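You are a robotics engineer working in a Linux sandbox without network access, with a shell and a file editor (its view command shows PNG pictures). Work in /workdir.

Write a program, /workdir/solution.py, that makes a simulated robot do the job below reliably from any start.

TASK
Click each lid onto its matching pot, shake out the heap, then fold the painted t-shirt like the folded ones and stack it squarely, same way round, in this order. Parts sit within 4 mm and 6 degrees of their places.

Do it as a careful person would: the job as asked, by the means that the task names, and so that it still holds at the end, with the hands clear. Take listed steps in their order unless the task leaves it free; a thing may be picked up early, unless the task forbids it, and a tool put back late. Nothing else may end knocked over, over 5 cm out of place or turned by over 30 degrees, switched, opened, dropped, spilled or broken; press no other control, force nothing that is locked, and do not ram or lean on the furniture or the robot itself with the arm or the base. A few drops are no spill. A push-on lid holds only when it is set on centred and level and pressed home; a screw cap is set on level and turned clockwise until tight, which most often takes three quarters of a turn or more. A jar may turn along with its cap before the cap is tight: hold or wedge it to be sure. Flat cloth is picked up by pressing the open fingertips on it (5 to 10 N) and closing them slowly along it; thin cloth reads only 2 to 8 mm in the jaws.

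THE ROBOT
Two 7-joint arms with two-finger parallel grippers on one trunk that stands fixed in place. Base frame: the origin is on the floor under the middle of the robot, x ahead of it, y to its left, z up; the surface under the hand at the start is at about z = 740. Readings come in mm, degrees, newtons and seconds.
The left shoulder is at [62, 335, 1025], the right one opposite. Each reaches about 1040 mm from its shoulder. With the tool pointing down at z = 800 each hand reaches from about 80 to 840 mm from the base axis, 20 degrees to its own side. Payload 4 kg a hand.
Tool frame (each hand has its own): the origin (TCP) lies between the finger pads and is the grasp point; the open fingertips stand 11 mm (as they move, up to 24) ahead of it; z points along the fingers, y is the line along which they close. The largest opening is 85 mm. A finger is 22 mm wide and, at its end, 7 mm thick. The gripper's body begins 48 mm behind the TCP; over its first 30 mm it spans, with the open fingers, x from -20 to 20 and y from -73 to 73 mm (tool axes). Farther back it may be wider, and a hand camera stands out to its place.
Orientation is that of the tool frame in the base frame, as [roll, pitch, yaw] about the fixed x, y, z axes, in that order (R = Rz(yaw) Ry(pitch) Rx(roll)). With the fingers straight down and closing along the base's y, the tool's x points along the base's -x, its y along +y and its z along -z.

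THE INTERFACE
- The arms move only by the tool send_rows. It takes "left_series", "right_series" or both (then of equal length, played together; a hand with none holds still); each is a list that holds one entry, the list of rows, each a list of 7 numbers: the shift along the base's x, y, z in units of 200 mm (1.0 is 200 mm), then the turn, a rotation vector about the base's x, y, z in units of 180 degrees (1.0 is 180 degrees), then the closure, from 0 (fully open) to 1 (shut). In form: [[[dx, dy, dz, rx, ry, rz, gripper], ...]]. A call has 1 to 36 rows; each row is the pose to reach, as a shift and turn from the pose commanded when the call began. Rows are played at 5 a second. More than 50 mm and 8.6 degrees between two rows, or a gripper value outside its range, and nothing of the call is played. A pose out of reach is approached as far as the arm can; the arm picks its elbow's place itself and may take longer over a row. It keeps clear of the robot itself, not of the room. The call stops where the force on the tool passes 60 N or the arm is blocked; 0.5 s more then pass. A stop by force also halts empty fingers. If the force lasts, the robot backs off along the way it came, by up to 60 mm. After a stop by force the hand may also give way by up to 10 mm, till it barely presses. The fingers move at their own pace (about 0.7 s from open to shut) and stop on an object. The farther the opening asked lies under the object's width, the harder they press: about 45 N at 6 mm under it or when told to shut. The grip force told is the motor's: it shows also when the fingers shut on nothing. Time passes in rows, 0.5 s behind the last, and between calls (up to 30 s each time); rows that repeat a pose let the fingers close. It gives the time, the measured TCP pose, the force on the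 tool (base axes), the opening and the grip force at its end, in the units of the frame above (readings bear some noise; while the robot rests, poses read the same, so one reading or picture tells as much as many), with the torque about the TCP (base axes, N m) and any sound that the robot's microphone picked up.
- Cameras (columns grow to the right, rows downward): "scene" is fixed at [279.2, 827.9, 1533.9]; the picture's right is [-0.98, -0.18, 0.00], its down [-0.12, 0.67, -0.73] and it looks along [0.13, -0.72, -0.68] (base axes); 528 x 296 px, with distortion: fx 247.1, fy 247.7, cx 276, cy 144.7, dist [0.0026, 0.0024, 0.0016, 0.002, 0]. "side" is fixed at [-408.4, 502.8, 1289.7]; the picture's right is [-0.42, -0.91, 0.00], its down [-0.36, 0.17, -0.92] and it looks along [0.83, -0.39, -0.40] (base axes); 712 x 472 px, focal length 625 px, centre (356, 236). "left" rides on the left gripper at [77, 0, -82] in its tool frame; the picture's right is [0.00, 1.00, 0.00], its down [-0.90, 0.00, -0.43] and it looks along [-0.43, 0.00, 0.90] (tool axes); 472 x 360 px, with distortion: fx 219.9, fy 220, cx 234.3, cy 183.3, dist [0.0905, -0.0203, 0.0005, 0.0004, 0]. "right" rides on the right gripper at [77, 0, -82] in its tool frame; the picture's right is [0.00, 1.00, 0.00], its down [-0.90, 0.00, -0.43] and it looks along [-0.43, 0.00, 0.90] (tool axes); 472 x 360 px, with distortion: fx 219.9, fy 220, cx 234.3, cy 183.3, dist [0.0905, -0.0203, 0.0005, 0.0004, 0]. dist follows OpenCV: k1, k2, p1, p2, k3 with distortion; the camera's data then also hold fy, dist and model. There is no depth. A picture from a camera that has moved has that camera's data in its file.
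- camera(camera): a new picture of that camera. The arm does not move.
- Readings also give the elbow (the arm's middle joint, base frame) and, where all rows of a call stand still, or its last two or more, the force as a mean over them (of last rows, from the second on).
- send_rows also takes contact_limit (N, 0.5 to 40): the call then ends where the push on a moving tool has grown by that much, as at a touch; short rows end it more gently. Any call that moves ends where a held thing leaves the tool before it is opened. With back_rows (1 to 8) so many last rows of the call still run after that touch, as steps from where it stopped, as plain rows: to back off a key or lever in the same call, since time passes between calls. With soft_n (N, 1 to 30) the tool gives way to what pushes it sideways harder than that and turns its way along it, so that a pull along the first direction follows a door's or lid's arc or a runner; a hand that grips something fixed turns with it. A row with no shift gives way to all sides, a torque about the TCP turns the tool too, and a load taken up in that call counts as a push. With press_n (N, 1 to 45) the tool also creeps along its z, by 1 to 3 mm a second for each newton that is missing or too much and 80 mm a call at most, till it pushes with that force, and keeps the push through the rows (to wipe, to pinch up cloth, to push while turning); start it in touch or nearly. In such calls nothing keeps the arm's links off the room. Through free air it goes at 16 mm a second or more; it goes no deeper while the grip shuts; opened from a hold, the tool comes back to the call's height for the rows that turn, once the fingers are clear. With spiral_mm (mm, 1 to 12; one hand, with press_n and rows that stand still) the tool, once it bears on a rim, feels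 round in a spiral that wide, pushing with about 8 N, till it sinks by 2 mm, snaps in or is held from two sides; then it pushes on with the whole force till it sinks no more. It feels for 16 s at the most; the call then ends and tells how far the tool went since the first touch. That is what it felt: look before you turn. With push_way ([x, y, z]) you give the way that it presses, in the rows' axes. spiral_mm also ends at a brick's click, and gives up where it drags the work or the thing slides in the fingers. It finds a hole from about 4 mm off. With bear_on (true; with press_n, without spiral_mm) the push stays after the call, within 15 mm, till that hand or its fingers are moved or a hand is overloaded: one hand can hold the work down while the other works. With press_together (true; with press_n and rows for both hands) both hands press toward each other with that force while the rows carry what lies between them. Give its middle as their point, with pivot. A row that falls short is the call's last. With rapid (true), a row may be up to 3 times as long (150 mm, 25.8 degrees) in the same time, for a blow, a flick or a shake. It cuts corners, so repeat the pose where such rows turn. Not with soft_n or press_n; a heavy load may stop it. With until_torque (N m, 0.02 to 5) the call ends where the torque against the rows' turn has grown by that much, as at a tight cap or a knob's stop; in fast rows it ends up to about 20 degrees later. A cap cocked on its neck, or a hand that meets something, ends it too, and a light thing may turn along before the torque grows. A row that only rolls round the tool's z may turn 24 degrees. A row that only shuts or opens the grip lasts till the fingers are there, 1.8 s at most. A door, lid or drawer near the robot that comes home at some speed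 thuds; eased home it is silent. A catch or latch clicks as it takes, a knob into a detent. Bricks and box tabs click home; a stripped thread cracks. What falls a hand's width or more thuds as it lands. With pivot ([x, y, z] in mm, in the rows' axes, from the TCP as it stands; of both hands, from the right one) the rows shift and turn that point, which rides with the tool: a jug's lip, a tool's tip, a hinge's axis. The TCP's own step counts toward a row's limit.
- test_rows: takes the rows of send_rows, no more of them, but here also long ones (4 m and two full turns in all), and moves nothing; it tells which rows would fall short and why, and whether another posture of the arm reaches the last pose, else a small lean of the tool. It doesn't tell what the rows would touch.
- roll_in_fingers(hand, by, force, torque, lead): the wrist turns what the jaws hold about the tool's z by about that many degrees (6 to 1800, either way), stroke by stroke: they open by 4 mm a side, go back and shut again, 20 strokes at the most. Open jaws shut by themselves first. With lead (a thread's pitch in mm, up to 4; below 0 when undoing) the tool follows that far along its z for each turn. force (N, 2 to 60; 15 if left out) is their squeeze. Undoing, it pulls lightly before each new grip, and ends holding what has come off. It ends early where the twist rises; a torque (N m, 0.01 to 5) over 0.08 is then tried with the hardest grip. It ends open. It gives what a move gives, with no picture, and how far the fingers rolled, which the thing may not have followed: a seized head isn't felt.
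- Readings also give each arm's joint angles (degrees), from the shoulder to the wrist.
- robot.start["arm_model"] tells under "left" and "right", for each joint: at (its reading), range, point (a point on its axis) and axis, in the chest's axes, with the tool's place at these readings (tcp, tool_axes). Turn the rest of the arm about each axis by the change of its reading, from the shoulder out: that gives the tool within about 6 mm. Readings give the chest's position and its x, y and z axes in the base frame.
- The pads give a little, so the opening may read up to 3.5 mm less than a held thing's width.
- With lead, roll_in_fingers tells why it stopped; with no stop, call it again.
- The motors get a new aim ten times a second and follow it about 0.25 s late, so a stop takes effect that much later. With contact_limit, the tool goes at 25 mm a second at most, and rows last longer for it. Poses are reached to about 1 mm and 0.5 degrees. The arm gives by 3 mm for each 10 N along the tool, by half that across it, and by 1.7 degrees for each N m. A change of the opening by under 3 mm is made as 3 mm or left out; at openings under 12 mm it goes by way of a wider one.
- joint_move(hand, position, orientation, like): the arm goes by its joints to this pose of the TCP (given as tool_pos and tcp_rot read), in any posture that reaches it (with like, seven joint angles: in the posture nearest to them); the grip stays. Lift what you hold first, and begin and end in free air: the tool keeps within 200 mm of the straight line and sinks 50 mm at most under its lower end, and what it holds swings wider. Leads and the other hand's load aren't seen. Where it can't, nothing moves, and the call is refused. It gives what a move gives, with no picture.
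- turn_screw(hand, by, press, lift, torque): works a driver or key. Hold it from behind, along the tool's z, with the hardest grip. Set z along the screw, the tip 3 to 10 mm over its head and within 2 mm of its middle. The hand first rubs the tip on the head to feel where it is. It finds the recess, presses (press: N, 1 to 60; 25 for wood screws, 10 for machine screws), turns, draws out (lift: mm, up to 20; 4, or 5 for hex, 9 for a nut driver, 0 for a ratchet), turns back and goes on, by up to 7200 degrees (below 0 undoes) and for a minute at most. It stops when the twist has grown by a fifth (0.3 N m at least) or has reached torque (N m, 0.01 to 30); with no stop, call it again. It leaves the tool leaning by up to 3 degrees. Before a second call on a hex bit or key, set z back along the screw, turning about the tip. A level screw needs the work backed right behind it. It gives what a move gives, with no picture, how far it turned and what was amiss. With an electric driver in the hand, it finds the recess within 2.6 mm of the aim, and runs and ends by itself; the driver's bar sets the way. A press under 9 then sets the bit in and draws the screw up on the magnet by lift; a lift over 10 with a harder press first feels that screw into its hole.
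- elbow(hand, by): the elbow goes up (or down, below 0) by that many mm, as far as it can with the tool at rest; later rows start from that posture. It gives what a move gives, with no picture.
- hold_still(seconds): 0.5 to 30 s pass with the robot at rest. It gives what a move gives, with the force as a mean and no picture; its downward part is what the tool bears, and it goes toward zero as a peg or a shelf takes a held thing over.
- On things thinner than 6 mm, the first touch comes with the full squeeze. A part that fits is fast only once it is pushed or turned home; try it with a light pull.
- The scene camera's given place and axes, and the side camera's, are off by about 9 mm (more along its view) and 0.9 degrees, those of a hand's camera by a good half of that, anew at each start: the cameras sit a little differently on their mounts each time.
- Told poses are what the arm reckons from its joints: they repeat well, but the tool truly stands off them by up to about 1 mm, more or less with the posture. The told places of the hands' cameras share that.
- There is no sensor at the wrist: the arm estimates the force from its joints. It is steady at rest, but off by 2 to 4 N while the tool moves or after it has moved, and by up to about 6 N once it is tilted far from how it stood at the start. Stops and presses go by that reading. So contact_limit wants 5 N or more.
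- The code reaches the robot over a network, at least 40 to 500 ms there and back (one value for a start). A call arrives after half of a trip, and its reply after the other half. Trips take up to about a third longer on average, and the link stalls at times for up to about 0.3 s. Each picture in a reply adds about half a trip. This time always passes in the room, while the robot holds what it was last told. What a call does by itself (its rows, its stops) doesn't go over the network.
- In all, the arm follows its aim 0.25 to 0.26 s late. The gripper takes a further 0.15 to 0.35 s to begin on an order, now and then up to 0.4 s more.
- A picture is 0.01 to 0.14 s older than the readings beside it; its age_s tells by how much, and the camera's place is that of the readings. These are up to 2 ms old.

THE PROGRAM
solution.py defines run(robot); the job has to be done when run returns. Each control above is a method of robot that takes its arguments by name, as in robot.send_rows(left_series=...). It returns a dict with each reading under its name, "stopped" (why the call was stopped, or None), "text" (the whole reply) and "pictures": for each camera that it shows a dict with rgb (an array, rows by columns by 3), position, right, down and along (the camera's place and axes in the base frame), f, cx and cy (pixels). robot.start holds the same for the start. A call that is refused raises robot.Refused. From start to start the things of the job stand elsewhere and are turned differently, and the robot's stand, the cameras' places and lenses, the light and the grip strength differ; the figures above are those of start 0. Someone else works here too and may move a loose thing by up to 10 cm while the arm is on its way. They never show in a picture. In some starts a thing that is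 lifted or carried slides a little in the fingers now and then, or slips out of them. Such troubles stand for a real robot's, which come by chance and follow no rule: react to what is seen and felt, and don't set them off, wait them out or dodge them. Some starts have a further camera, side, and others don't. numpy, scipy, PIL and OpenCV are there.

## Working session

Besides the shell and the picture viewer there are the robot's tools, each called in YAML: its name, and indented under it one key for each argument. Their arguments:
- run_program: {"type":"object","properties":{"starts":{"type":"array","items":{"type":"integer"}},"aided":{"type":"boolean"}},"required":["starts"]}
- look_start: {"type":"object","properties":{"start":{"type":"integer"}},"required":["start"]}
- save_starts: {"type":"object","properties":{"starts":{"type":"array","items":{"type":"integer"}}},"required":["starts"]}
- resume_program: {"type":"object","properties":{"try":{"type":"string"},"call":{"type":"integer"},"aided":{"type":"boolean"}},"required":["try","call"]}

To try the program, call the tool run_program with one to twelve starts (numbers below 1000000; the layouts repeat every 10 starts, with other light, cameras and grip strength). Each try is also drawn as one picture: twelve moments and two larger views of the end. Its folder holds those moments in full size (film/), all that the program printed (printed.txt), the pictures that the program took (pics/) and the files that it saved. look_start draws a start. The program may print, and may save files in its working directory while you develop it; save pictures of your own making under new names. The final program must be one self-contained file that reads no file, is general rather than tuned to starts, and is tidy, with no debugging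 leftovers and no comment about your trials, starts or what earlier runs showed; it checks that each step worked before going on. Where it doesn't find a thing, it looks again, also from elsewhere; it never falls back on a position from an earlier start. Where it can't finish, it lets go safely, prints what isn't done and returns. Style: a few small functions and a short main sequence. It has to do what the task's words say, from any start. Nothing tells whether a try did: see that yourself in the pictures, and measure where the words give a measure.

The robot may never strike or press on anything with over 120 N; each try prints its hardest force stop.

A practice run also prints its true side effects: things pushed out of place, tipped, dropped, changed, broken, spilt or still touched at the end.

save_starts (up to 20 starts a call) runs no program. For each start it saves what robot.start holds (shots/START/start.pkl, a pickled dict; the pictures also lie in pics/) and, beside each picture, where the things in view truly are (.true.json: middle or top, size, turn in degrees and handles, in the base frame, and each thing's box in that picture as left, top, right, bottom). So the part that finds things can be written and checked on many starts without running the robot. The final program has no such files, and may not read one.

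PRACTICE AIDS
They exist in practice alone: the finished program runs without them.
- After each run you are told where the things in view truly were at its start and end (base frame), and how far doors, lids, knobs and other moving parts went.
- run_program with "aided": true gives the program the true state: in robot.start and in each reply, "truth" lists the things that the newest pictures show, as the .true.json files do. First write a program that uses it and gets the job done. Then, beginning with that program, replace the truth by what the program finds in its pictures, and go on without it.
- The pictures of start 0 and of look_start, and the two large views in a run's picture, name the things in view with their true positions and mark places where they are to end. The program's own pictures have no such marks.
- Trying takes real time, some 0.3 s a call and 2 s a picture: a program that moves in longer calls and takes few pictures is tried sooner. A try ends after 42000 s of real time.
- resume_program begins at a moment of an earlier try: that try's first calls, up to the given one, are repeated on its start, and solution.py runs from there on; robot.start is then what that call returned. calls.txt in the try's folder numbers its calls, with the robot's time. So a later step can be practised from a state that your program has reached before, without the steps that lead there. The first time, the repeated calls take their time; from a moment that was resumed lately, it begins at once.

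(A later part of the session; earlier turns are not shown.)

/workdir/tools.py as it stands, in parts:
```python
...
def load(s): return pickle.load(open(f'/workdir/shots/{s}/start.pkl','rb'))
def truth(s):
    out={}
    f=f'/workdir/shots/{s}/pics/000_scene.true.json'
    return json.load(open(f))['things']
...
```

View /workdir/tmp/a.png

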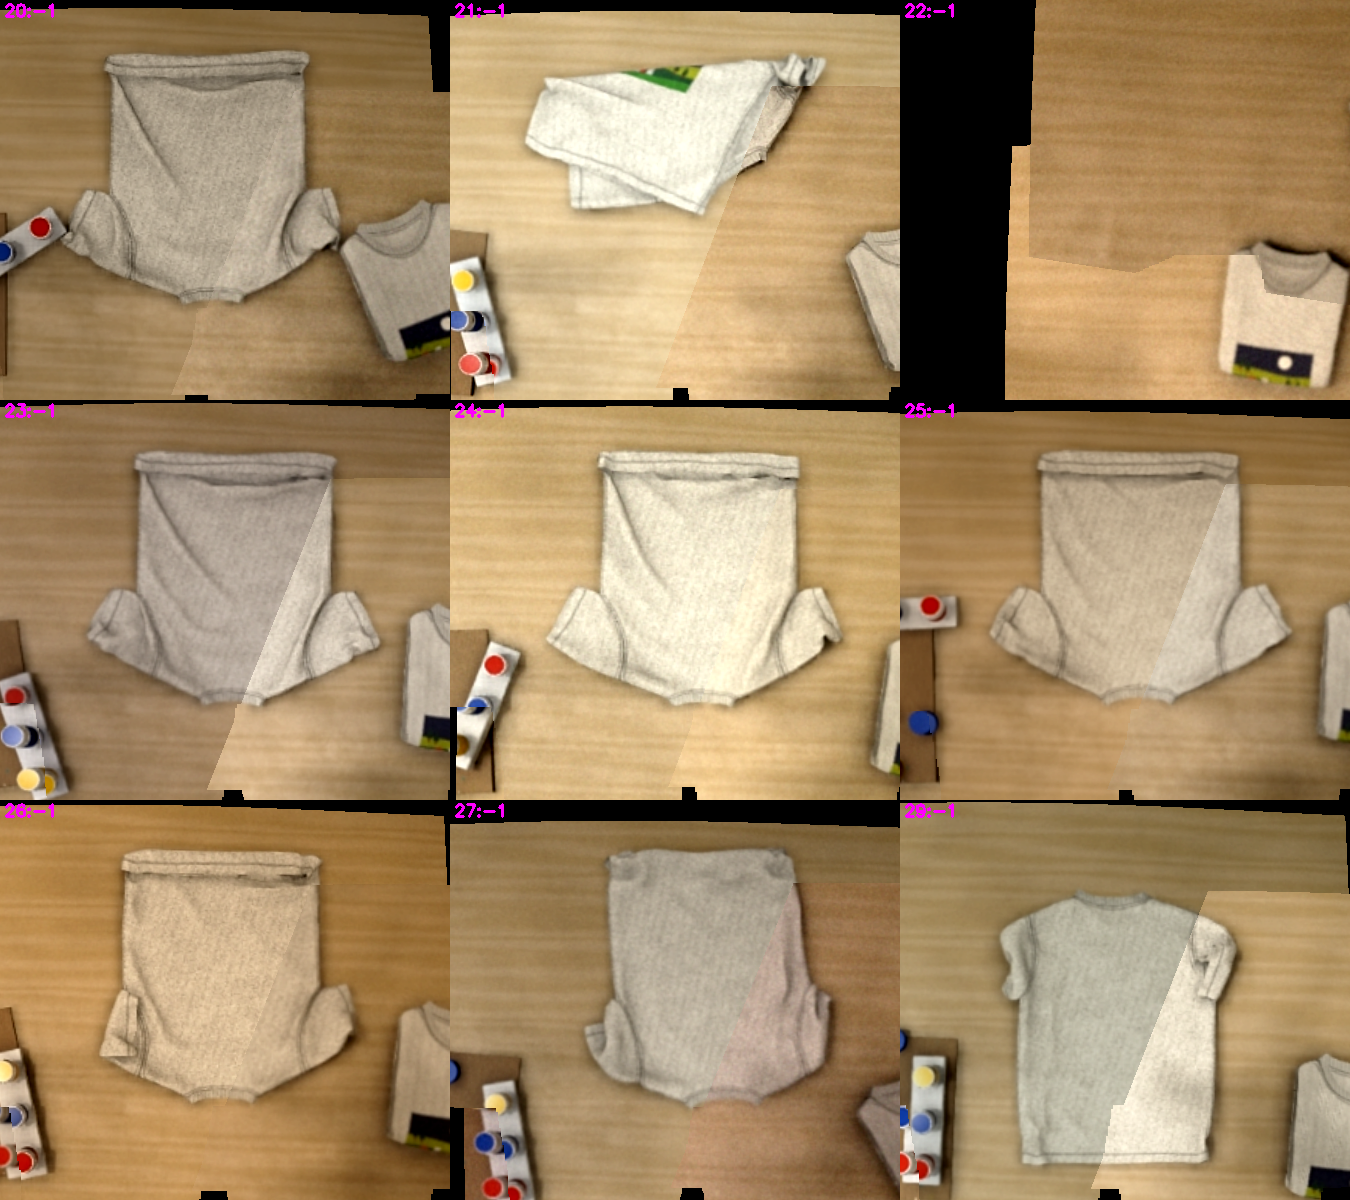

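```bash
cd /workdir; python v.py 011 1,2 20,21,23,24,25,26,27,29 2.0 4 '((350,-320),(950,400))'; for s in 24 25 26 27; do echo == $s; grep -v '^elbow\|^raised' runs/011_start$s/log.txt | cut -c1-200; done
```

```text
== 24
variant 4
bench 2.6883226691707307 -620.0 [ 414.58568905 -372.01987633]
pinch 78.5 ('right', [702.0, -517.0, 763.0, 96.0, -0.0, 0.0, 36.0], np.float64(6.0), 4.0, [1.9, 1.1, 7.1]) None
shaken 87.7 None [3.2]
laid 93.5 [3.2]
short 10.231448296695328 {'left': array([787.99959139, 105.27241962, 814.26858219, -12.71741426,
        12.24058049,  -2.81099201,  36.        ])}
pinch 111.1 ('left', [788.0, 105.0, 764.0, -13.0, 12.0, -3.0, 36.0], np.float64(4.5), 6.0, [1.5, -0.7, 7.2]) None
stretch 200.24647312749357 [np.float64(227.4), np.float64(-220.4)] stopped in row 4 (left hand): the force on the tool changed by as much as was asked; the commanded pose now lies on the row's line, a
shaken 120.7 None [5.2, 3.6]
laid 125.3 [5.2, 3.2]
view 131.3 hem 2.2 [943.  29.] 1 top 7.7 [ 852. -100.] -7 True 112156.25
pinch 145.7 ('left', [535.0, 147.0, 763.0, 91.0, -0.0, 0.0, 36.0], np.float64(3.7), 4.0, [-2.7, 2.4, 7.3]) ('right', [546.0, -115.0, 763.0, -89.0, 0.0, -0.0, 36.0], np.float64(3.6), 4.0, [-1.8, 0.6, 7
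shaken 151.5 None [3.6, 3.6]
laid 158.4 [3.6, 3.6]
== 25
variant 4
bench 17.77221428991041 -620.0 [ 469.74574038 -359.15773757]
pinch 68.3 ('right', [688.0, -569.0, 763.0, 110.0, 1.0, -4.0, 36.0], np.float64(5.0), 3.2, [0.8, 3.1, 6.9]) None
shaken 78.1 None [2.7]
laid 83.7 [2.7]
pinch 94.3 ('left', [729.0, 112.0, 763.0, 13.0, 4.0, 1.0, 36.0], np.float64(4.4), 3.2, [2.0, -1.6, 7.6]) None
stretch 200.45087303376857 [np.float64(242.6), np.float64(-207.5)] stopped in row 4 (left hand): the force on the tool changed by as much as was asked; the commanded pose now lies on the row's line, a
shaken 104.0 None [2.7, 2.7]
laid 108.3 [3.2, 2.7]
view 113.4 hem 3.0 [943.  50.] 8 top 8.3 [507. -85.] -160 True 111587.5
pinch 132.5 ('left', [527.0, 127.0, 763.0, 98.0, -0.0, 0.0, 36.0], np.float64(3.6), 3.2, [0.6, -1.2, 6.9]) ('right', [563.0, -133.0, 763.0, -82.0, 0.0, -0.0, 36.0], np.float64(4.1), 4.1, [-1.0, 0.2, 6
shaken 139.2 None [3.2, 3.5]
laid 146.0 [3.2, 3.5]
== 26
variant 2
bench 47.27495682222329 -622.5 [ 460.98710403 -314.29158733]
pinch 90.6 ('right', [641.0, -467.0, 763.0, 74.0, 0.0, 0.0, 36.0], np.float64(4.9), 4.2, [0.5, 1.0, 7.0]) None
shaken 100.5 None [2.3]
laid 106.4 [2.3]
short 13.772153795172013 {'left': array([779.52952358, 110.7527262 , 814.26858219, -20.07443246,
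        11.27097015,  -4.11888721,  36.        ])}
pinch 128.5 ('left', [780.0, 111.0, 764.0, -20.0, 11.0, -4.0, 36.0], np.float64(3.9), 4.2, [0.0, 0.2, 6.6]) None
stretch 202.92789359770134 [np.float64(269.1), np.float64(-174.1)] stopped in row 4 (right hand): the force on the tool changed by as much as was asked; the commanded pose now lies on the row's line, 
shaken 138.7 None [4.2, 2.3]
laid 143.5 [4.2, 2.3]
view 149.5 hem 2.7 [944.  34.] 0 top 8.3 [ 847. -111.] -9 True 111175.0
pinch 169.2 ('left', [542.0, 164.0, 763.0, 90.0, -0.0, 0.0, 36.0], np.float64(3.7), 3.0, [-0.1, -0.6, 7.1]) ('right', [544.0, -98.0, 763.0, -90.0, 0.0, -0.0, 36.0], np.float64(3.8), 3.4, [-1.5, 0.8, 7
shaken 175.8 None [3.0, 3.0]
laid 183.2 [3.0, 3.0]
== 27
variant 4
bench 0.15986150659787768 -670.0 [ 376.91822798 -370.00437752]
pinch 92.3 ('right', [640.0, -628.0, 764.0, 101.0, 2.0, -8.0, 36.0], np.float64(3.5), 5.2, [0.3, 2.6, 6.8]) None
shaken 101.6 None [4.8]
laid 107.5 [4.4]
pinch 123.4 ('left', [702.0, 112.0, 763.0, 32.0, 0.0, 0.0, 36.0], np.float64(5.1), 4.8, [1.5, -1.2, 6.9]) None
stretch 201.71104332683424 [np.float64(226.6), np.float64(-226.3)] stopped in row 4 (right hand): the force on the tool changed by as much as was asked; the commanded pose now lies on the row's line, 
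shaken 132.9 None [4.4, 4.8]
laid 138.2 [4.4, 4.8]
view 143.5 hem 8.6 [971.  72.] 11 top 3.3 [ 590. -145.] -140 False 92825.0
pinch 161.2 ('left', [570.0, -32.0, 763.0, -50.0, 0.0, -0.0, 36.0], np.float64(3.5), 2.3, [0.2, 1.2, 7.3]) ('right', [698.0, -185.0, 763.0, -50.0, 0.0, -0.0, 36.0], np.float64(3.2), 4.0, [0.0, 1.4, 7.
shaken 167.7 None [2.3, 3.6]
laid 173.9 [2.3, 3.6]
view 179.6 hem 3.8 [315.   8.] 181 top 3.6 [325. -11.] -180 False 125218.75
pinch 200.3 ('left', [714.0, 136.0, 763.0, 91.0, -0.0, 0.0, 36.0], np.float64(3.5), 4.4, [-1.7, -1.3, 6.8]) ('right', [701.0, -106.0, 763.0, -89.0, 0.0, -0.0, 36.0], np.float64(4.8), 2.9, [0.2, 2.1, 6
shaken 207.2 None [4.0, 2.3]
laid 214.2 [3.6, 2.3]
```

View /workdir/tmp/a.png

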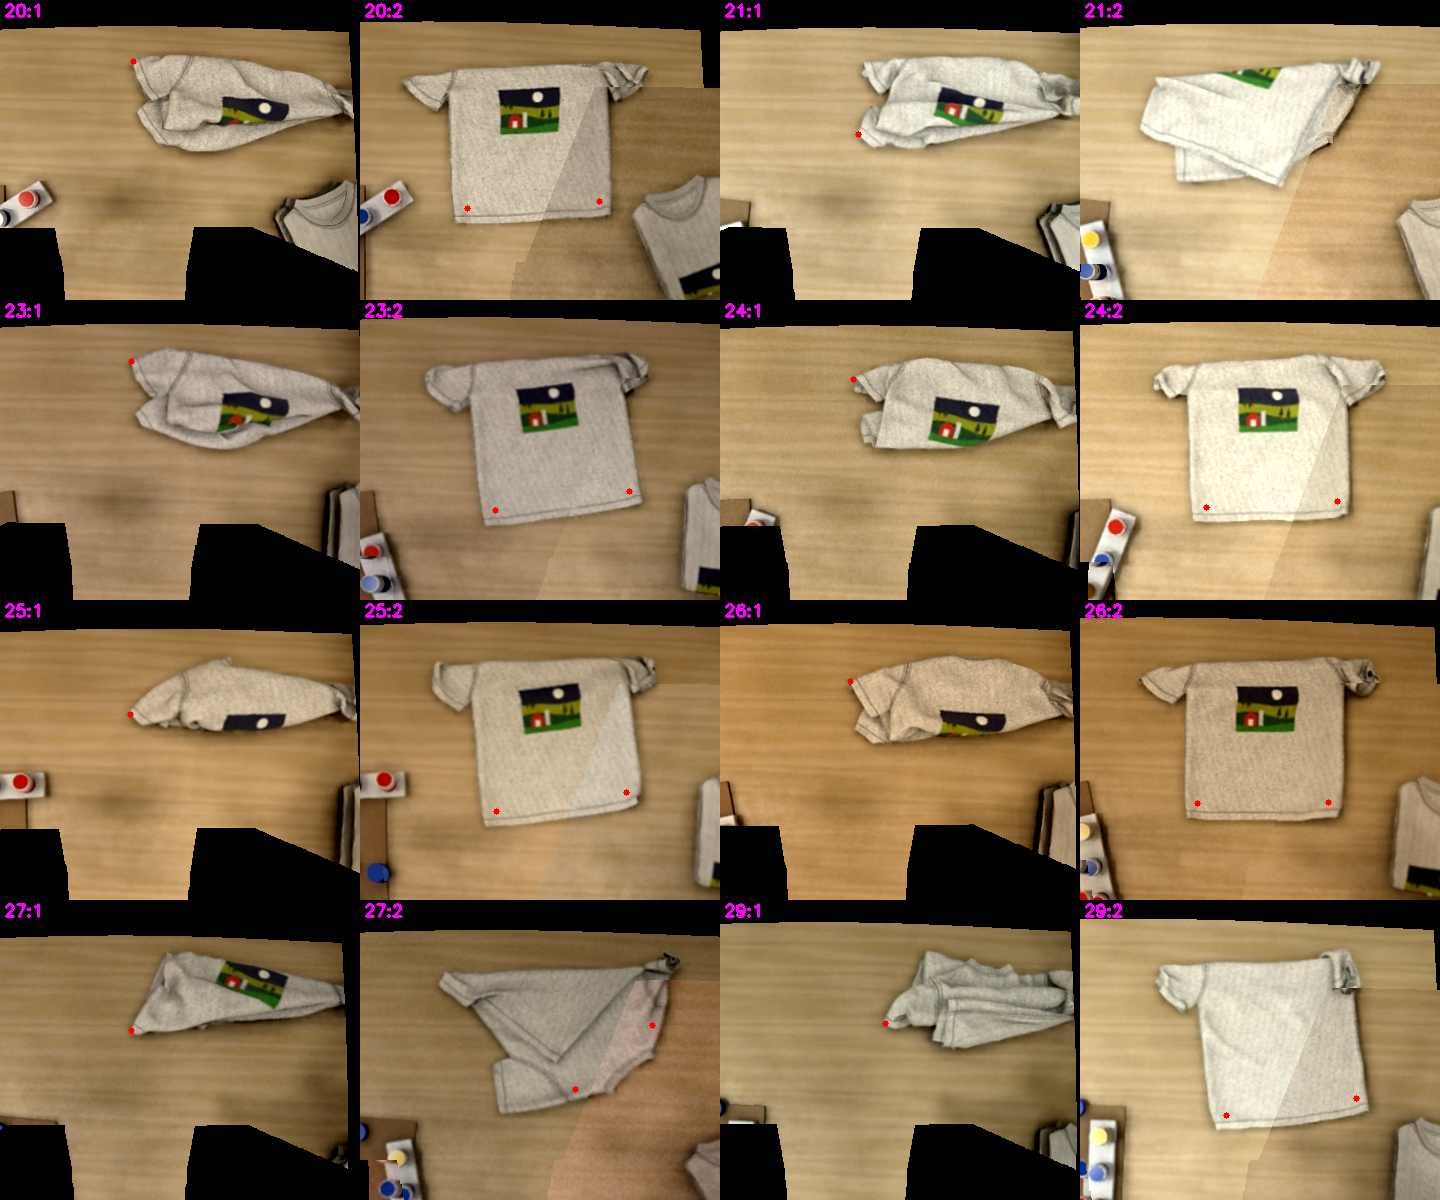

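```bash
cd /workdir; sed -n '28,80p' runs/011_start23/calls.txt | tr '\n' ';' | cut -c1-2500; echo; grep '^elbow\|^raised' runs/011_start23/log.txt | tail -22 | cut -c1-220; echo; tail -4 runs/011_start22/log.txt | cut -c1-250; cat runs/011_start22/printed.txt | cut -c1-500; tail -3 runs/011_start28/log.txt| cut -c1-250; cat runs/011_start28/printed.txt | cut -c1-500
```

```text
28 57.2 s elbow;29 59.8 s send_rows;30 63.8 s send_rows;31 65.4 s send_rows;32 66.6 s hold_still;33 66.8 s camera;34 67.9 s elbow;35 69.8 s send_rows;36 71.0 s hold_still;37 71.2 s camera;38 74.5 s send_rows;39 75.8 s send_rows;40 83.9 s send_rows;41 85.7 s send_rows;42 89.9 s send_rows;43 94.0 s send_rows;44 99.8 s send_rows;45 101.9 s send_rows;46 103.1 s hold_still;47 103.2 s camera;48 107.0 s elbow;49 109.5 s send_rows;50 110.9 s send_rows;51 118.4 s send_rows;52 121.7 s send_rows;53 124.2 s send_rows;54 128.6 s send_rows;55 133.3 s send_rows;56 135.7 s send_rows;57 139.1 s send_rows;58 140.3 s hold_still;59 140.4 s camera;60 141.7 s hold_still;61 141.9 s camera;62 143.8 s elbow;63 147.4 s send_rows;64 148.7 s send_rows;65 156.8 s send_rows;66 160.3 s send_rows;67 164.4 s send_rows;68 170.7 s send_rows;69 172.4 s send_rows;70 176.1 s send_rows;71 177.3 s hold_still;72 177.5 s camera;73 178.8 s hold_still;74 179.0 s camera;

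raised [223.2, 204.9, 1392.0] 40.3
elbow left -83 [249.0, 279.9, 1397.9] [461.0, 405.0, 983.0, 130.0, -10.0, 0.0, 85.0] [17.0, 27.1, 40.2, 89.7, -13.6, 79.0, -104.9]
elbow right 1 [55.1, -335.1, 1446.0] [420.0, -300.0, 1120.0, 0.0, 10.0, -0.0, 85.0] [-3.8, -0.4, -9.3, 94.2, 1.2, 76.4, -5.5]
elbow right -57 [206.1, -205.0, 1399.0] [352.0, 245.0, 1024.0, 10.0, 10.0, 35.0, 85.0] [42.2, 27.6, -24.5, 89.1, 6.1, 29.4, -55.0]
elbow right -122 [290.9, -232.0, 1363.2] [384.0, 241.0, 1027.0, 80.0, 5.0, 35.0, 85.0] [24.7, 37.2, -49.5, 81.8, 23.6, 38.8, 6.7]
raised [235.9, -206.0, 1387.0] 57.2
elbow left 37 [61.0, 381.0, 1443.0] [380.0, 600.0, 1120.0, -0.0, 10.0, 10.0, 85.0] [-80.9, 7.5, -47.7, 89.2, 8.8, 72.0, 32.4]
elbow right 0 [54.0, -336.0, 1446.1] [420.0, -300.0, 1120.0, -0.0, 10.0, 0.0, 85.0] [5.3, -0.8, 0.1, 94.6, 0.8, 76.2, -5.4]
elbow right 91 [-159.0, -368.8, 1382.1] [265.0, -290.0, 1183.0, -0.0, 25.0, -0.0, 85.0] [8.7, -31.8, -5.4, 106.6, 3.2, 80.9, -13.8]
raised [-158.0, -369.0, 1383.0] 67.9
elbow right 3 [89.9, -331.8, 1444.9] [535.0, -331.0, 1182.0, -0.0, 25.0, 0.0, 85.0] [6.8, 3.9, 8.0, 82.8, -1.1, 68.2, 1.1]
elbow left 37 [61.0, 381.0, 1443.0] [380.0, 600.0, 1120.0, 0.0, 10.0, 10.0, 85.0] [-80.9, 7.5, -47.7, 89.2, 8.7, 72.0, 32.4]
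elbow left -42 [43.9, 283.0, 1443.1] [445.0, 430.0, 1093.0, 0.0, 25.0, -0.0, 85.0] [-80.2, -6.0, -51.5, 106.5, -19.7, 56.0, 35.9]
elbow left -174 [59.9, 130.2, 1394.9] [504.0, 139.0, 1092.0, -0.0, 25.0, 0.0, 85.0] [-93.5, -27.4, -92.4, 92.9, -28.6, 61.4, 3.3]
raised [100.0, 279.0, 1440.9] 107.0
elbow left -86 [438.0, 204.0, 1161.1] [790.0, 251.0, 845.0, -12.0, 8.0, -0.0, 36.0] [-163.8, -70.4, -125.6, 32.9, -51.9, 81.6, 21.8]
elbow right 32 [431.1, -240.1, 1202.0] [790.0, -214.0, 845.0, 12.0, 9.0, 1.0, 36.0] [14.5, 64.8, 19.8, 36.2, -18.7, 71.6, 9.5]
elbow left -139 [1.2, 209.9, 1424.1] [445.0, 190.0, 1182.0, -0.0, 25.0, -0.0, 85.0] [-68.1, -17.7, -69.0, 88.8, -15.9, 72.2, -1.8]
raised [12.2, 278.0, 1439.9] 143.8
elbow right -12 [22.1, -417.9, 1435.0] [315.0, -149.0, 1184.0, -0.0, 25.0, 0.0, 85.0] [63.3, -13.2, 5.9, 97.7, 22.3, 81.8, -58.0]
elbow left -92 [419.1, 154.1, 1155.8] [810.0, 155.0, 846.0, 90.0, 14.0, -4.0, 36.0] [-156.1, -71.1, -122.6, 34.2, -57.5, 74.9, -85.0]
elbow right 46 [416.1, -184.0, 1194.1] [810.0, -115.0, 846.0, -90.0, 16.0, 5.0, 36.0] [23.3, 65.8, 28.1, 37.0, -29.3, 64.2, -95.4]

elbow right 91 [-159.9, -368.9, 1382.0] [265.0, -289.0, 1182.0, -0.0, 25.0, -0.0, 85.0] [8.6, -31.9, -5.2, 106.7, 3.0, 80.7, -13.5]
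raised [-158.9, -369.0, 1382.0] 70.2
bench 109.28743030710251 -575.0 [ 412.13721012 -217.55182713]
elbow right 3 [90.9, -331.8, 1443.9] [536.0, -330.0, 1183.0, 0.0, 25.0, 0.0, 85.0] [6.8, 4.0, 7.9, 82.5, -1.1, 68.6, 1.2]
a hand did not get where it was sent: stopped in row 9 (right hand): the arm was blocked; the commanded pose is now the measured one 114.41502607329338 {'right': array([ 631.08709043, -490.53841159,  812.8977477 ,  104.94173273,
         -0.        ,    0.        ,   36.        ])}
elbow left 178 [15.0, 525.1, 1394.9] [380.0, 600.0, 1120.0, 0.0, 10.0, 10.0, 85.0] [-99.4, 29.2, -95.6, 88.4, 37.8, 83.5, 5.1]
raised [49.1, 401.9, 1439.0] 60.6
elbow right -3 [55.0, -339.1, 1444.9] [420.0, -300.0, 1119.0, 0.0, 10.0, -0.0, 85.0] [29.8, -1.5, 23.6, 95.3, 1.9, 76.2, -6.3]
a hand did not get where it was sent: stopped in row 4 (right hand): the arm was blocked; the commanded pose is now the measured one 44.57514833520954 {'right': array([ 264.86899786, -290.        , 1183.14115531,    0.        ,
         25.        ,    0.        ,   85.        ])}
```

```bash
cd /workdir; cat dry_cloth.py fake.py kin.py; python v.py 011 3 27 1.2 1 '((300,-320),(950,400))'
```

```text
import sys, importlib.util, pickle, numpy as np, cv2, os, time
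from fake import Fake
from scipy.spatial.transform import Rotation as Rot
sp=importlib.util.spec_from_file_location('s','solution.py'); m=importlib.util.module_from_spec(sp); sp.loader.exec_module(m)
half=np.array([m.NECK,m.COLLAR,m.COLLAR_BASE,m.SHOULDER_POINT,m.CUFF_TOP,m.CUFF_BOTTOM,m.UNDERARM,m.HEM_CORNER],float); FULL=np.vstack([half,half[::-1]*[-1,1]])
PRINT=np.array([[-61,215],[61,215],[61,260],[-61,260]])
class F(Fake):
    def setup(s):
        T=s.start['truth']; s.pile=[t for t in T if t['name']=='folded t-shirt']; s.pile=s.pile[0] if s.pile else dict(centre=[449,-346,771],yaw=-72)
        t=[t for t in T if t['name']=='painted t-shirt'][0]; c=np.array(t['centre'][:2]); s.state=[(np.array([t['own_corners'][2][:2],c+[-40,50],c+[0,80],c+[80,40],c+[0,-80]]),None)]
    def camera(s,camera):
        p=dict(s.start['pictures'][camera]); R=Rot.from_euler('xyz',s.r[camera+'_tcp_rot'],degrees=True)
        p.update(position=np.array(s.r[camera+'_tool_pos'])+R.apply([77,0,-82]),right=R.apply([0,1,0]),down=R.apply([-.902,0,-.431]),along=R.apply([-.431,0,.902]))
        im=np.zeros((360,472,3),np.uint8)+np.uint8([190,160,125])
        def poly(P,z,col): cv2.fillPoly(im,[m.project(p,np.c_[P,np.full(len(P),z)]).astype(np.int32)],col)
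        y=s.pile['centre'][1]-250; poly(np.array([[300,-700],[900,-700],[900,-900],[300,-900]]),740,(150,150,145))
        Fr=m.Frame(s.pile['centre'][:2],s.pile['yaw']+90); poly(Fr.place([[-94,-114],[94,-114],[94,114],[-94,114]]),780,(190,185,175)); poly(Fr.place(PRINT*[1,.3]+[0,25]),780,(40,120,40))
        P,Q=s.state[0]; poly(P,743,(190,185,175))
        if Q is not None: poly(Q,743,(40,120,40))
        p['rgb']=im; return {'pictures':{camera:p}}
def script(f):
    fl=m.Frame((920,60),3); N=m.Frame((370,60),178)
    return [(np.array([[730,-250],[650,0],[690,150],[800,100],[800,0]]),None),(fl.place(FULL[[4,5,6,7,8,9,10,11]]),fl.place(PRINT)),(N.place(FULL),None)]
if __name__=='__main__':
  for n in sys.argv[1:]:
    f=F(int(n)); f.setup(); f.state+=script(f); T={t['name']:t for t in f.start['truth']}
    m.survey_paints=lambda a:({c:m.Disc(c,1,T['fabric paint set']['centre']) for c in m.PAINTS},{})
    m.note=lambda *a: print('  ',str(a)[:170]) if a[0] in('bench','view','pinch') and os.environ.get('V') else None
    m.keep=lambda *a: len(f.state)>1 and f.state.pop(0)
    m.Arms.gap=lambda s,h:3 if hasattr(s,'mounts') else 85
    t0=time.time(); print('== start',n); m.run(f); print('t',f.r['t'],'cpu',time.time()-t0)
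"""Kinematic stand-in for the robot: checks row limits and reach, counts time."""
import numpy as np, pickle, json, copy
from scipy.spatial.transform import Rotation as Rot
from kin import Kin
class Refused(Exception): pass
class Fake:
    Refused=Refused
    def __init__(s,n,truth=None):
        s.start=pickle.load(open(f'/workdir/shots/{n}/start.pkl','rb')); s.start['truth']=json.load(open(f'/workdir/shots/{n}/pics/000_scene.true.json'))['things']
        s.r=dict(s.start); s.K={h:Kin(s.start,h) for h in ('left','right')}; s.n=0
    def send_rows(s,left_series=None,right_series=None,rapid=False,**kw):
        s.n+=1; r=dict(s.r); k=3 if rapid else 1; track={}
        for h,se in (('left',left_series),('right',right_series)):
            if not se: continue
            p0=np.array(r[h+'_tool_pos']); r0=Rot.from_euler('xyz',r[h+'_tcp_rot'],degrees=True); pp,pr=p0,r0; worst=(0,0,None); 
            for row in se[0]:
                p=p0+200*np.array(row[:3]); R=Rot.from_rotvec(np.pi*np.array(row[3:6]))*r0
                if np.linalg.norm(p-pp)>50*k or np.degrees((R*pr.inv()).magnitude())>8.6*k: print('!! ROW TOO LONG',s.n,h,np.linalg.norm(p-pp),np.degrees((R*pr.inv()).magnitude()))
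                q,e,a,P=s.K[h].ik(p,R); pp,pr=p,R
                if e>max(worst[0],1.5): worst=(int(e),int(a),p.round().tolist(),q.round().tolist())
                if P[3:,2].min()<850: print('!! low link',s.n,h,P[3:,2].round())
            if worst[0]: print('!! REACH',s.n,h,worst)
            r[h+'_tool_pos']=p.tolist(); r[h+'_tcp_rot']=R.as_euler('xyz',degrees=True).tolist(); r[h+'_finger_gap']=max(4,85*(1-row[6])); n=len(se[0]); r[h+'_joint angles']=q.round(1).tolist()
        r['t']=r['t']+n*0.2+0.7; s.r=r; return r
    def joint_move(s,hand,position,orientation,like):
        q,e,a,P=s.K[hand].ik(np.array(position),Rot.from_euler('xyz',orientation,degrees=True),np.array(like,float))
        if e>1.5: print('!! joint_move',e)
        s.r=dict(s.r,**{hand+'_tool_pos':position,hand+'_tcp_rot':orientation,hand+'_joint angles':q.round(1).tolist()}); return s.r
    def camera(s,camera): s.r=dict(s.r,t=s.r['t']+0.3); return {'pictures':s.r['pictures'],'text':'taken','truth':s.start['truth']}
    def elbow(s,hand,by): return s.r
    def hold_still(s,seconds): s.r=dict(s.r,t=s.r['t']+seconds); return s.r
import numpy as np
from scipy.spatial.transform import Rotation as Rot
from scipy.optimize import least_squares
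class Kin:
    def __init__(s,start,h):
        m=start['arm_model'][h]; s.at=np.array(m['at']); s.rng=np.array(m['range']); s.pt=np.array(m['point'])+[0,0,1024.8]; s.ax=np.array(m['axis']); s.ax/=np.linalg.norm(s.ax,axis=1)[:,None]
        s.tcp=np.array(m['tcp'])+[0,0,1024.8]; s.R=Rot.from_matrix(np.array(m['tool_axes']).T).as_matrix(); s.q=s.at.copy()
    def fk(s,q):
        R=np.eye(3); t=np.zeros(3); P=[];W=[]
        for i in range(7):
            P.append(R@s.pt[i]+t); W.append(R@s.ax[i])
            r=Rot.from_rotvec(s.ax[i]*np.radians(q[i]-s.at[i])).as_matrix()
            t=t+R@(s.pt[i]-r@s.pt[i]); R=R@r
        return R@s.tcp+t,R@s.R,np.array(P),np.array(W)
    def ik(s,p,r,q=None,it=60):
        q=(s.q if q is None else q).copy(); Rt=r.as_matrix()
        for k in range(it):
            x,R,P,W=s.fk(q)
            e=np.r_[(p-x)/300,Rot.from_matrix(Rt@R.T).as_rotvec()]
            if np.linalg.norm(e)<1e-3: break
            J=np.vstack([np.cross(W,x-P).T/300,W.T])
            mid=s.rng.mean(1); half=(s.rng[:,1]-s.rng[:,0])/2
            w=np.clip(1.02-np.abs((q-mid)/half)**8,0.02,1)
            Jw=J*w
            dq=w*(Jw.T@np.linalg.solve(Jw@Jw.T+1e-3*np.eye(6),e))
            dq*=min(1,0.2/np.abs(dq).max())
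            q=np.clip(q+np.degrees(dq),s.rng[:,0],s.rng[:,1])
        s.q=q; return q,np.linalg.norm(e[:3])*300,np.degrees(np.linalg.norm(e[3:])),P
```

View /workdir/runs/011_start22/film.png

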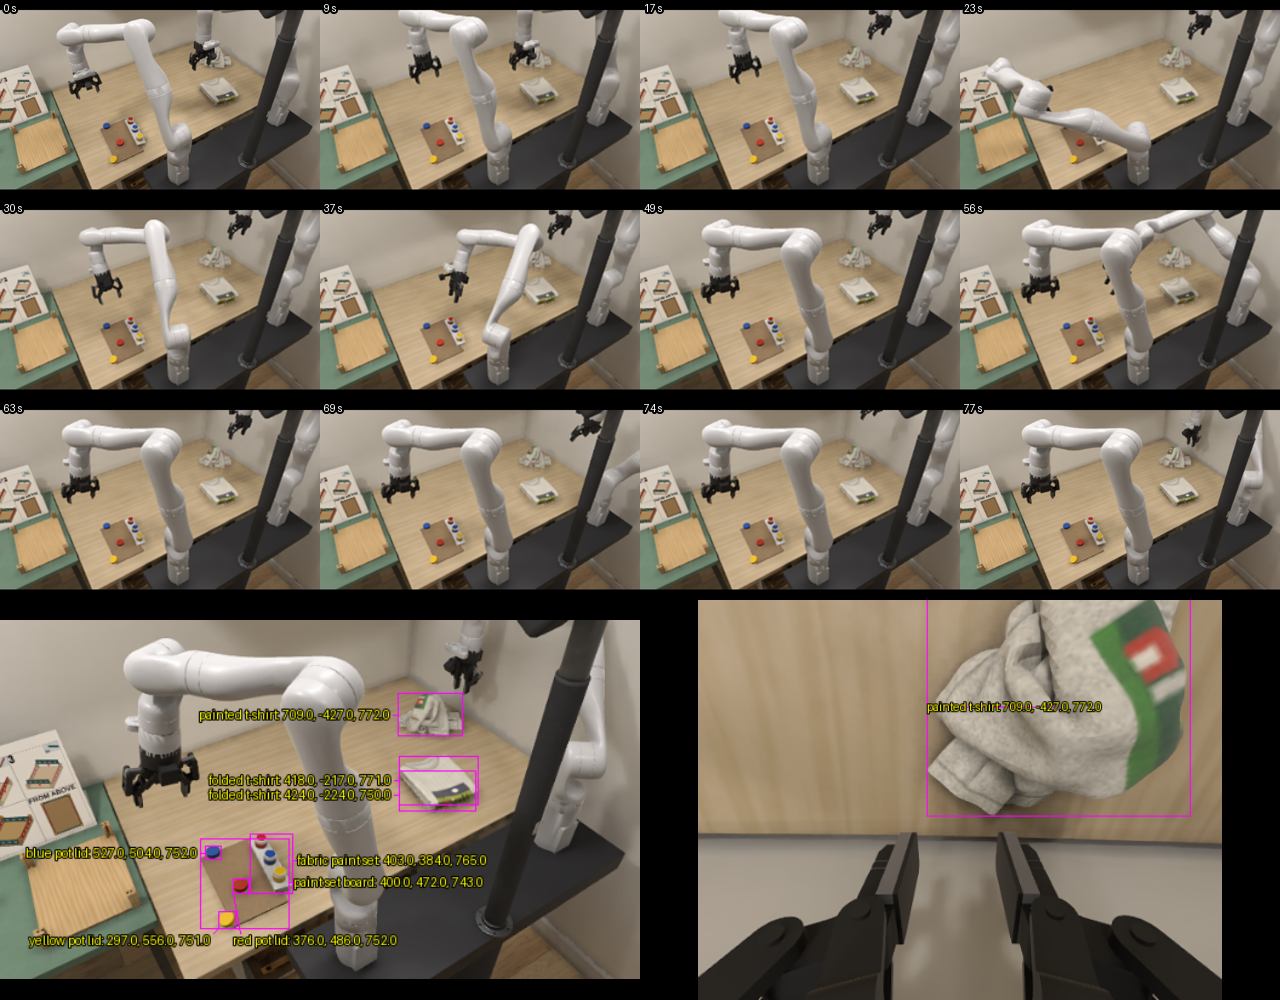

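View /workdir/runs/011_start28/film.png

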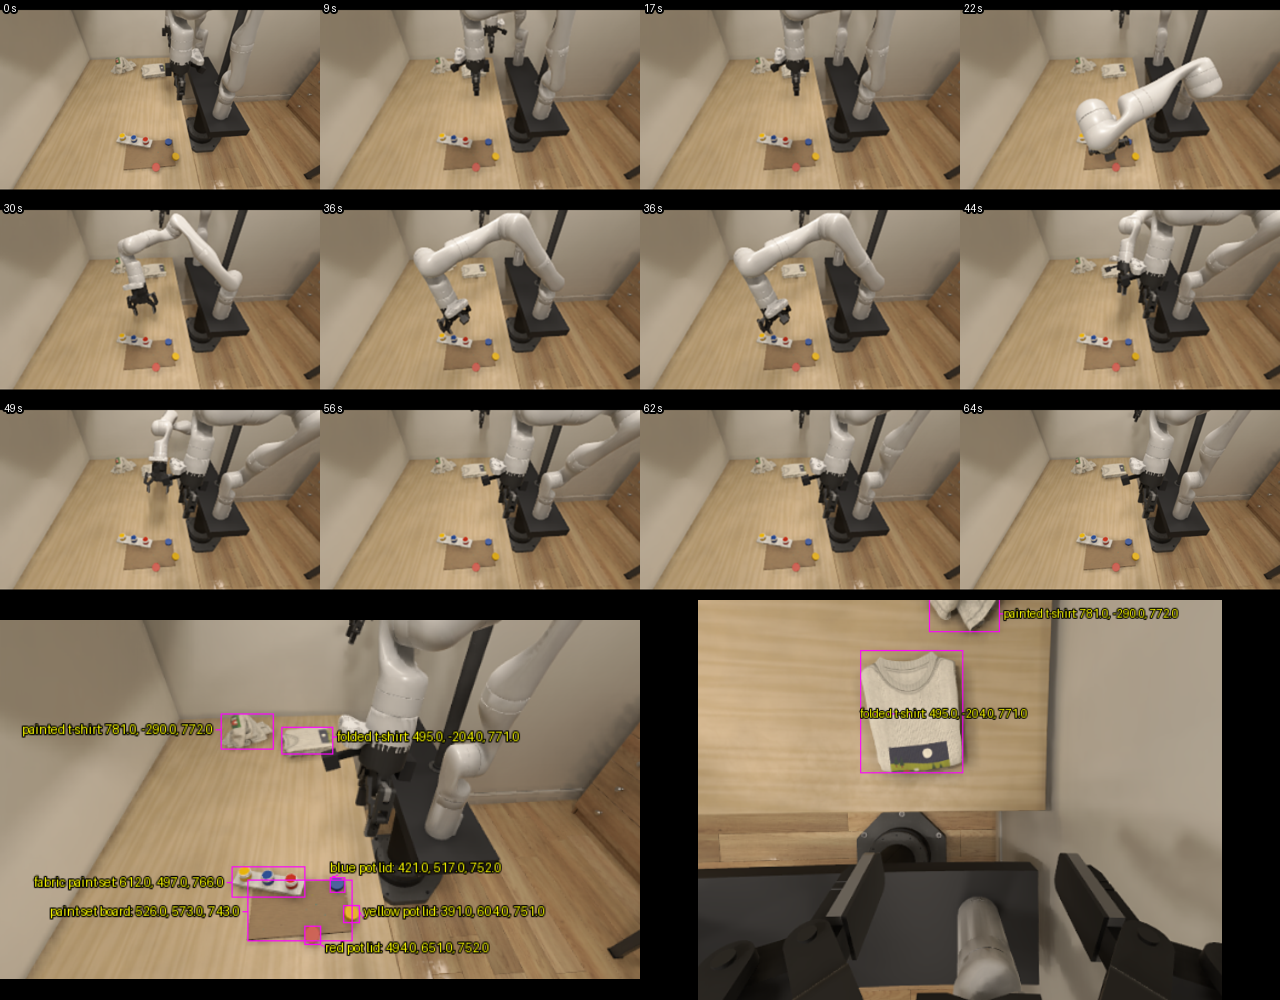

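View /workdir/tmp/a.png

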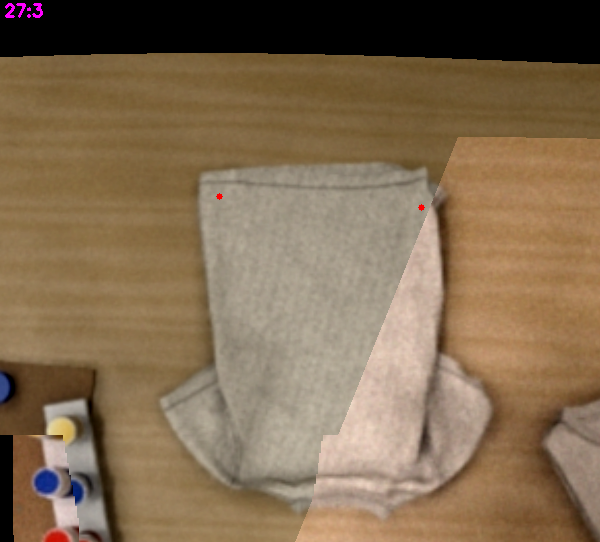

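```bash
cd /workdir; python - <<'EOF'
from tools import *
for s in range(10):
    T=truth(s); p=[t for t in T if t['name']=='folded t-shirt']
    print(s,[(t['centre'],t['yaw']+90) for t in p], [t['centre'] for t in T if t['name'] in('painted t-shirt','fabric paint set')], 'side' in load(s)['pictures'])
print(truth(3))
EOF
grep -h bench runs/011_*/log.txt
```

```text
0 [([467.0, -260.0, 771.0], 21.0), ([473.0, -257.0, 750.0], 20.0)] [[512.0, 388.0, 765.0], [763.0, -448.0, 772.0]] True
1 [] [[405.0, 348.0, 766.0], [785.0, -483.0, 772.0]] True
2 [([418.0, -217.0, 771.0], -10.0), ([424.0, -224.0, 750.0], -11.0)] [[403.0, 384.0, 765.0], [709.0, -428.0, 772.0]] True
3 [([464.0, -335.0, 771.0], -6.0), ([471.0, -340.0, 750.0], -7.0)] [[382.0, 341.0, 766.0], [796.0, -523.0, 772.0]] True
4 [([421.0, -374.0, 771.0], -10.0), ([427.0, -381.0, 750.0], -12.0)] [[431.0, 342.0, 766.0], [788.0, -467.0, 772.0]] True
5 [([476.0, -361.0, 771.0], -6.0)] [[576.0, 406.0, 765.0], [742.0, -481.0, 772.0]] True
6 [([466.0, -316.0, 771.0], -8.0)] [[419.0, 365.0, 767.0], [739.0, -455.0, 772.0]] True
7 [([382.0, -369.0, 771.0], 28.0), ([387.0, -370.0, 750.0], 27.0)] [[370.0, 303.0, 767.0], [704.0, -542.0, 772.0]] True
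8 [([495.0, -204.0, 771.0], 6.0), ([504.0, -198.0, 750.0], 5.0)] [[612.0, 497.0, 766.0], [781.0, -290.0, 772.0]] True
9 [([390.0, -312.0, 771.0], -7.0), ([396.0, -318.0, 750.0], -8.0)] [[409.0, 353.0, 767.0], [688.0, -504.0, 772.0]] True
[{'name': 'fabric paint set', 'centre': [382.0, 341.0, 766.0], 'size': [50.0, 200.0, 43.0], 'yaw': 108.0, 'tilt': 5, 'foot_top_z': [740.0, 792.0], 'box': [234, 194, 294, 219]}, {'name': 'red pot lid', 'centre': [438.0, 432.0, 752.0], 'size': [39.0, 38.0, 12.0], 'yaw': -177.0, 'tilt': 0, 'foot_top_z': [746.0, 758.0], 'box': [229, 215, 241, 228]}, {'name': 'blue pot lid', 'centre': [509.0, 488.0, 752.0], 'size': [39.0, 38.0, 12.0], 'yaw': -63.0, 'tilt': 0, 'foot_top_z': [746.0, 758.0], 'box': [200, 220, 213, 232]}, {'name': 'yellow pot lid', 'centre': [324.0, 489.0, 752.0], 'size': [39.0, 38.0, 12.0], 'yaw': 38.0, 'tilt': 0, 'foot_top_z': [746.0, 758.0], 'box': [249, 244, 263, 260]}, {'name': 'painted t-shirt', 'centre': [796.0, -523.0, 772.0], 'corners': [[676.0, -564.0, 748.0], [747.0, -620.0, 742.0], [900.0, -458.0, 743.0], [853.0, -426.0, 744.0]], 'top_z': 851.0, 'own_corners': [[796.0, -444.0, 741.0], [800.0, -517.0, 741.0], [695.0, -567.0, 741.0], [876.0, -473.0, 741.0]], 'lies_open': 0.21, 'neck': [769.0, -606.0, 745.0], 'box': [257, 68, 296, 92]}, {'name': 'paint set board', 'centre': [430.0, 428.0, 743.0], 'size': [150.0, 260.0, 6.0], 'yaw': -83.0, 'tilt': 0, 'foot_top_z': [740.0, 746.0], 'box': [191, 196, 283, 258]}, {'name': 'folded t-shirt', 'centre': [464.0, -335.0, 771.0], 'size': [189.0, 229.0, 21.0], 'yaw': -96.0, 'tilt': 0, 'foot_top_z': [761.0, 782.0], 'box': [291, 96, 339, 121]}, {'name': 'folded t-shirt', 'centre': [471.0, -340.0, 750.0], 'size': [189.0, 229.0, 21.0], 'yaw': -97.0, 'tilt': 0, 'foot_top_z': [738.0, 762.0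], 'box': [290, 109, 338, 124]}]
bench 70.70482129986152 -572.5 [ 460.31393298 -262.54673721]
bench 28.337564202765577 -620.0 [ 442.54021566 -345.99390136]
bench 109.28743030710251 -575.0 [ 412.13721012 -217.55182713]
bench 19.938234363340115 -620.0 [ 459.98593283 -333.25655003]
bench 2.6883226691707307 -620.0 [ 414.58568905 -372.01987633]
bench 17.77221428991041 -620.0 [ 469.74574038 -359.15773757]
bench 47.27495682222329 -622.5 [ 460.98710403 -314.29158733]
bench 0.15986150659787768 -670.0 [ 376.91822798 -370.00437752]
bench 47.541154953349604 -672.5 [ 384.47878148 -312.01928156]
```

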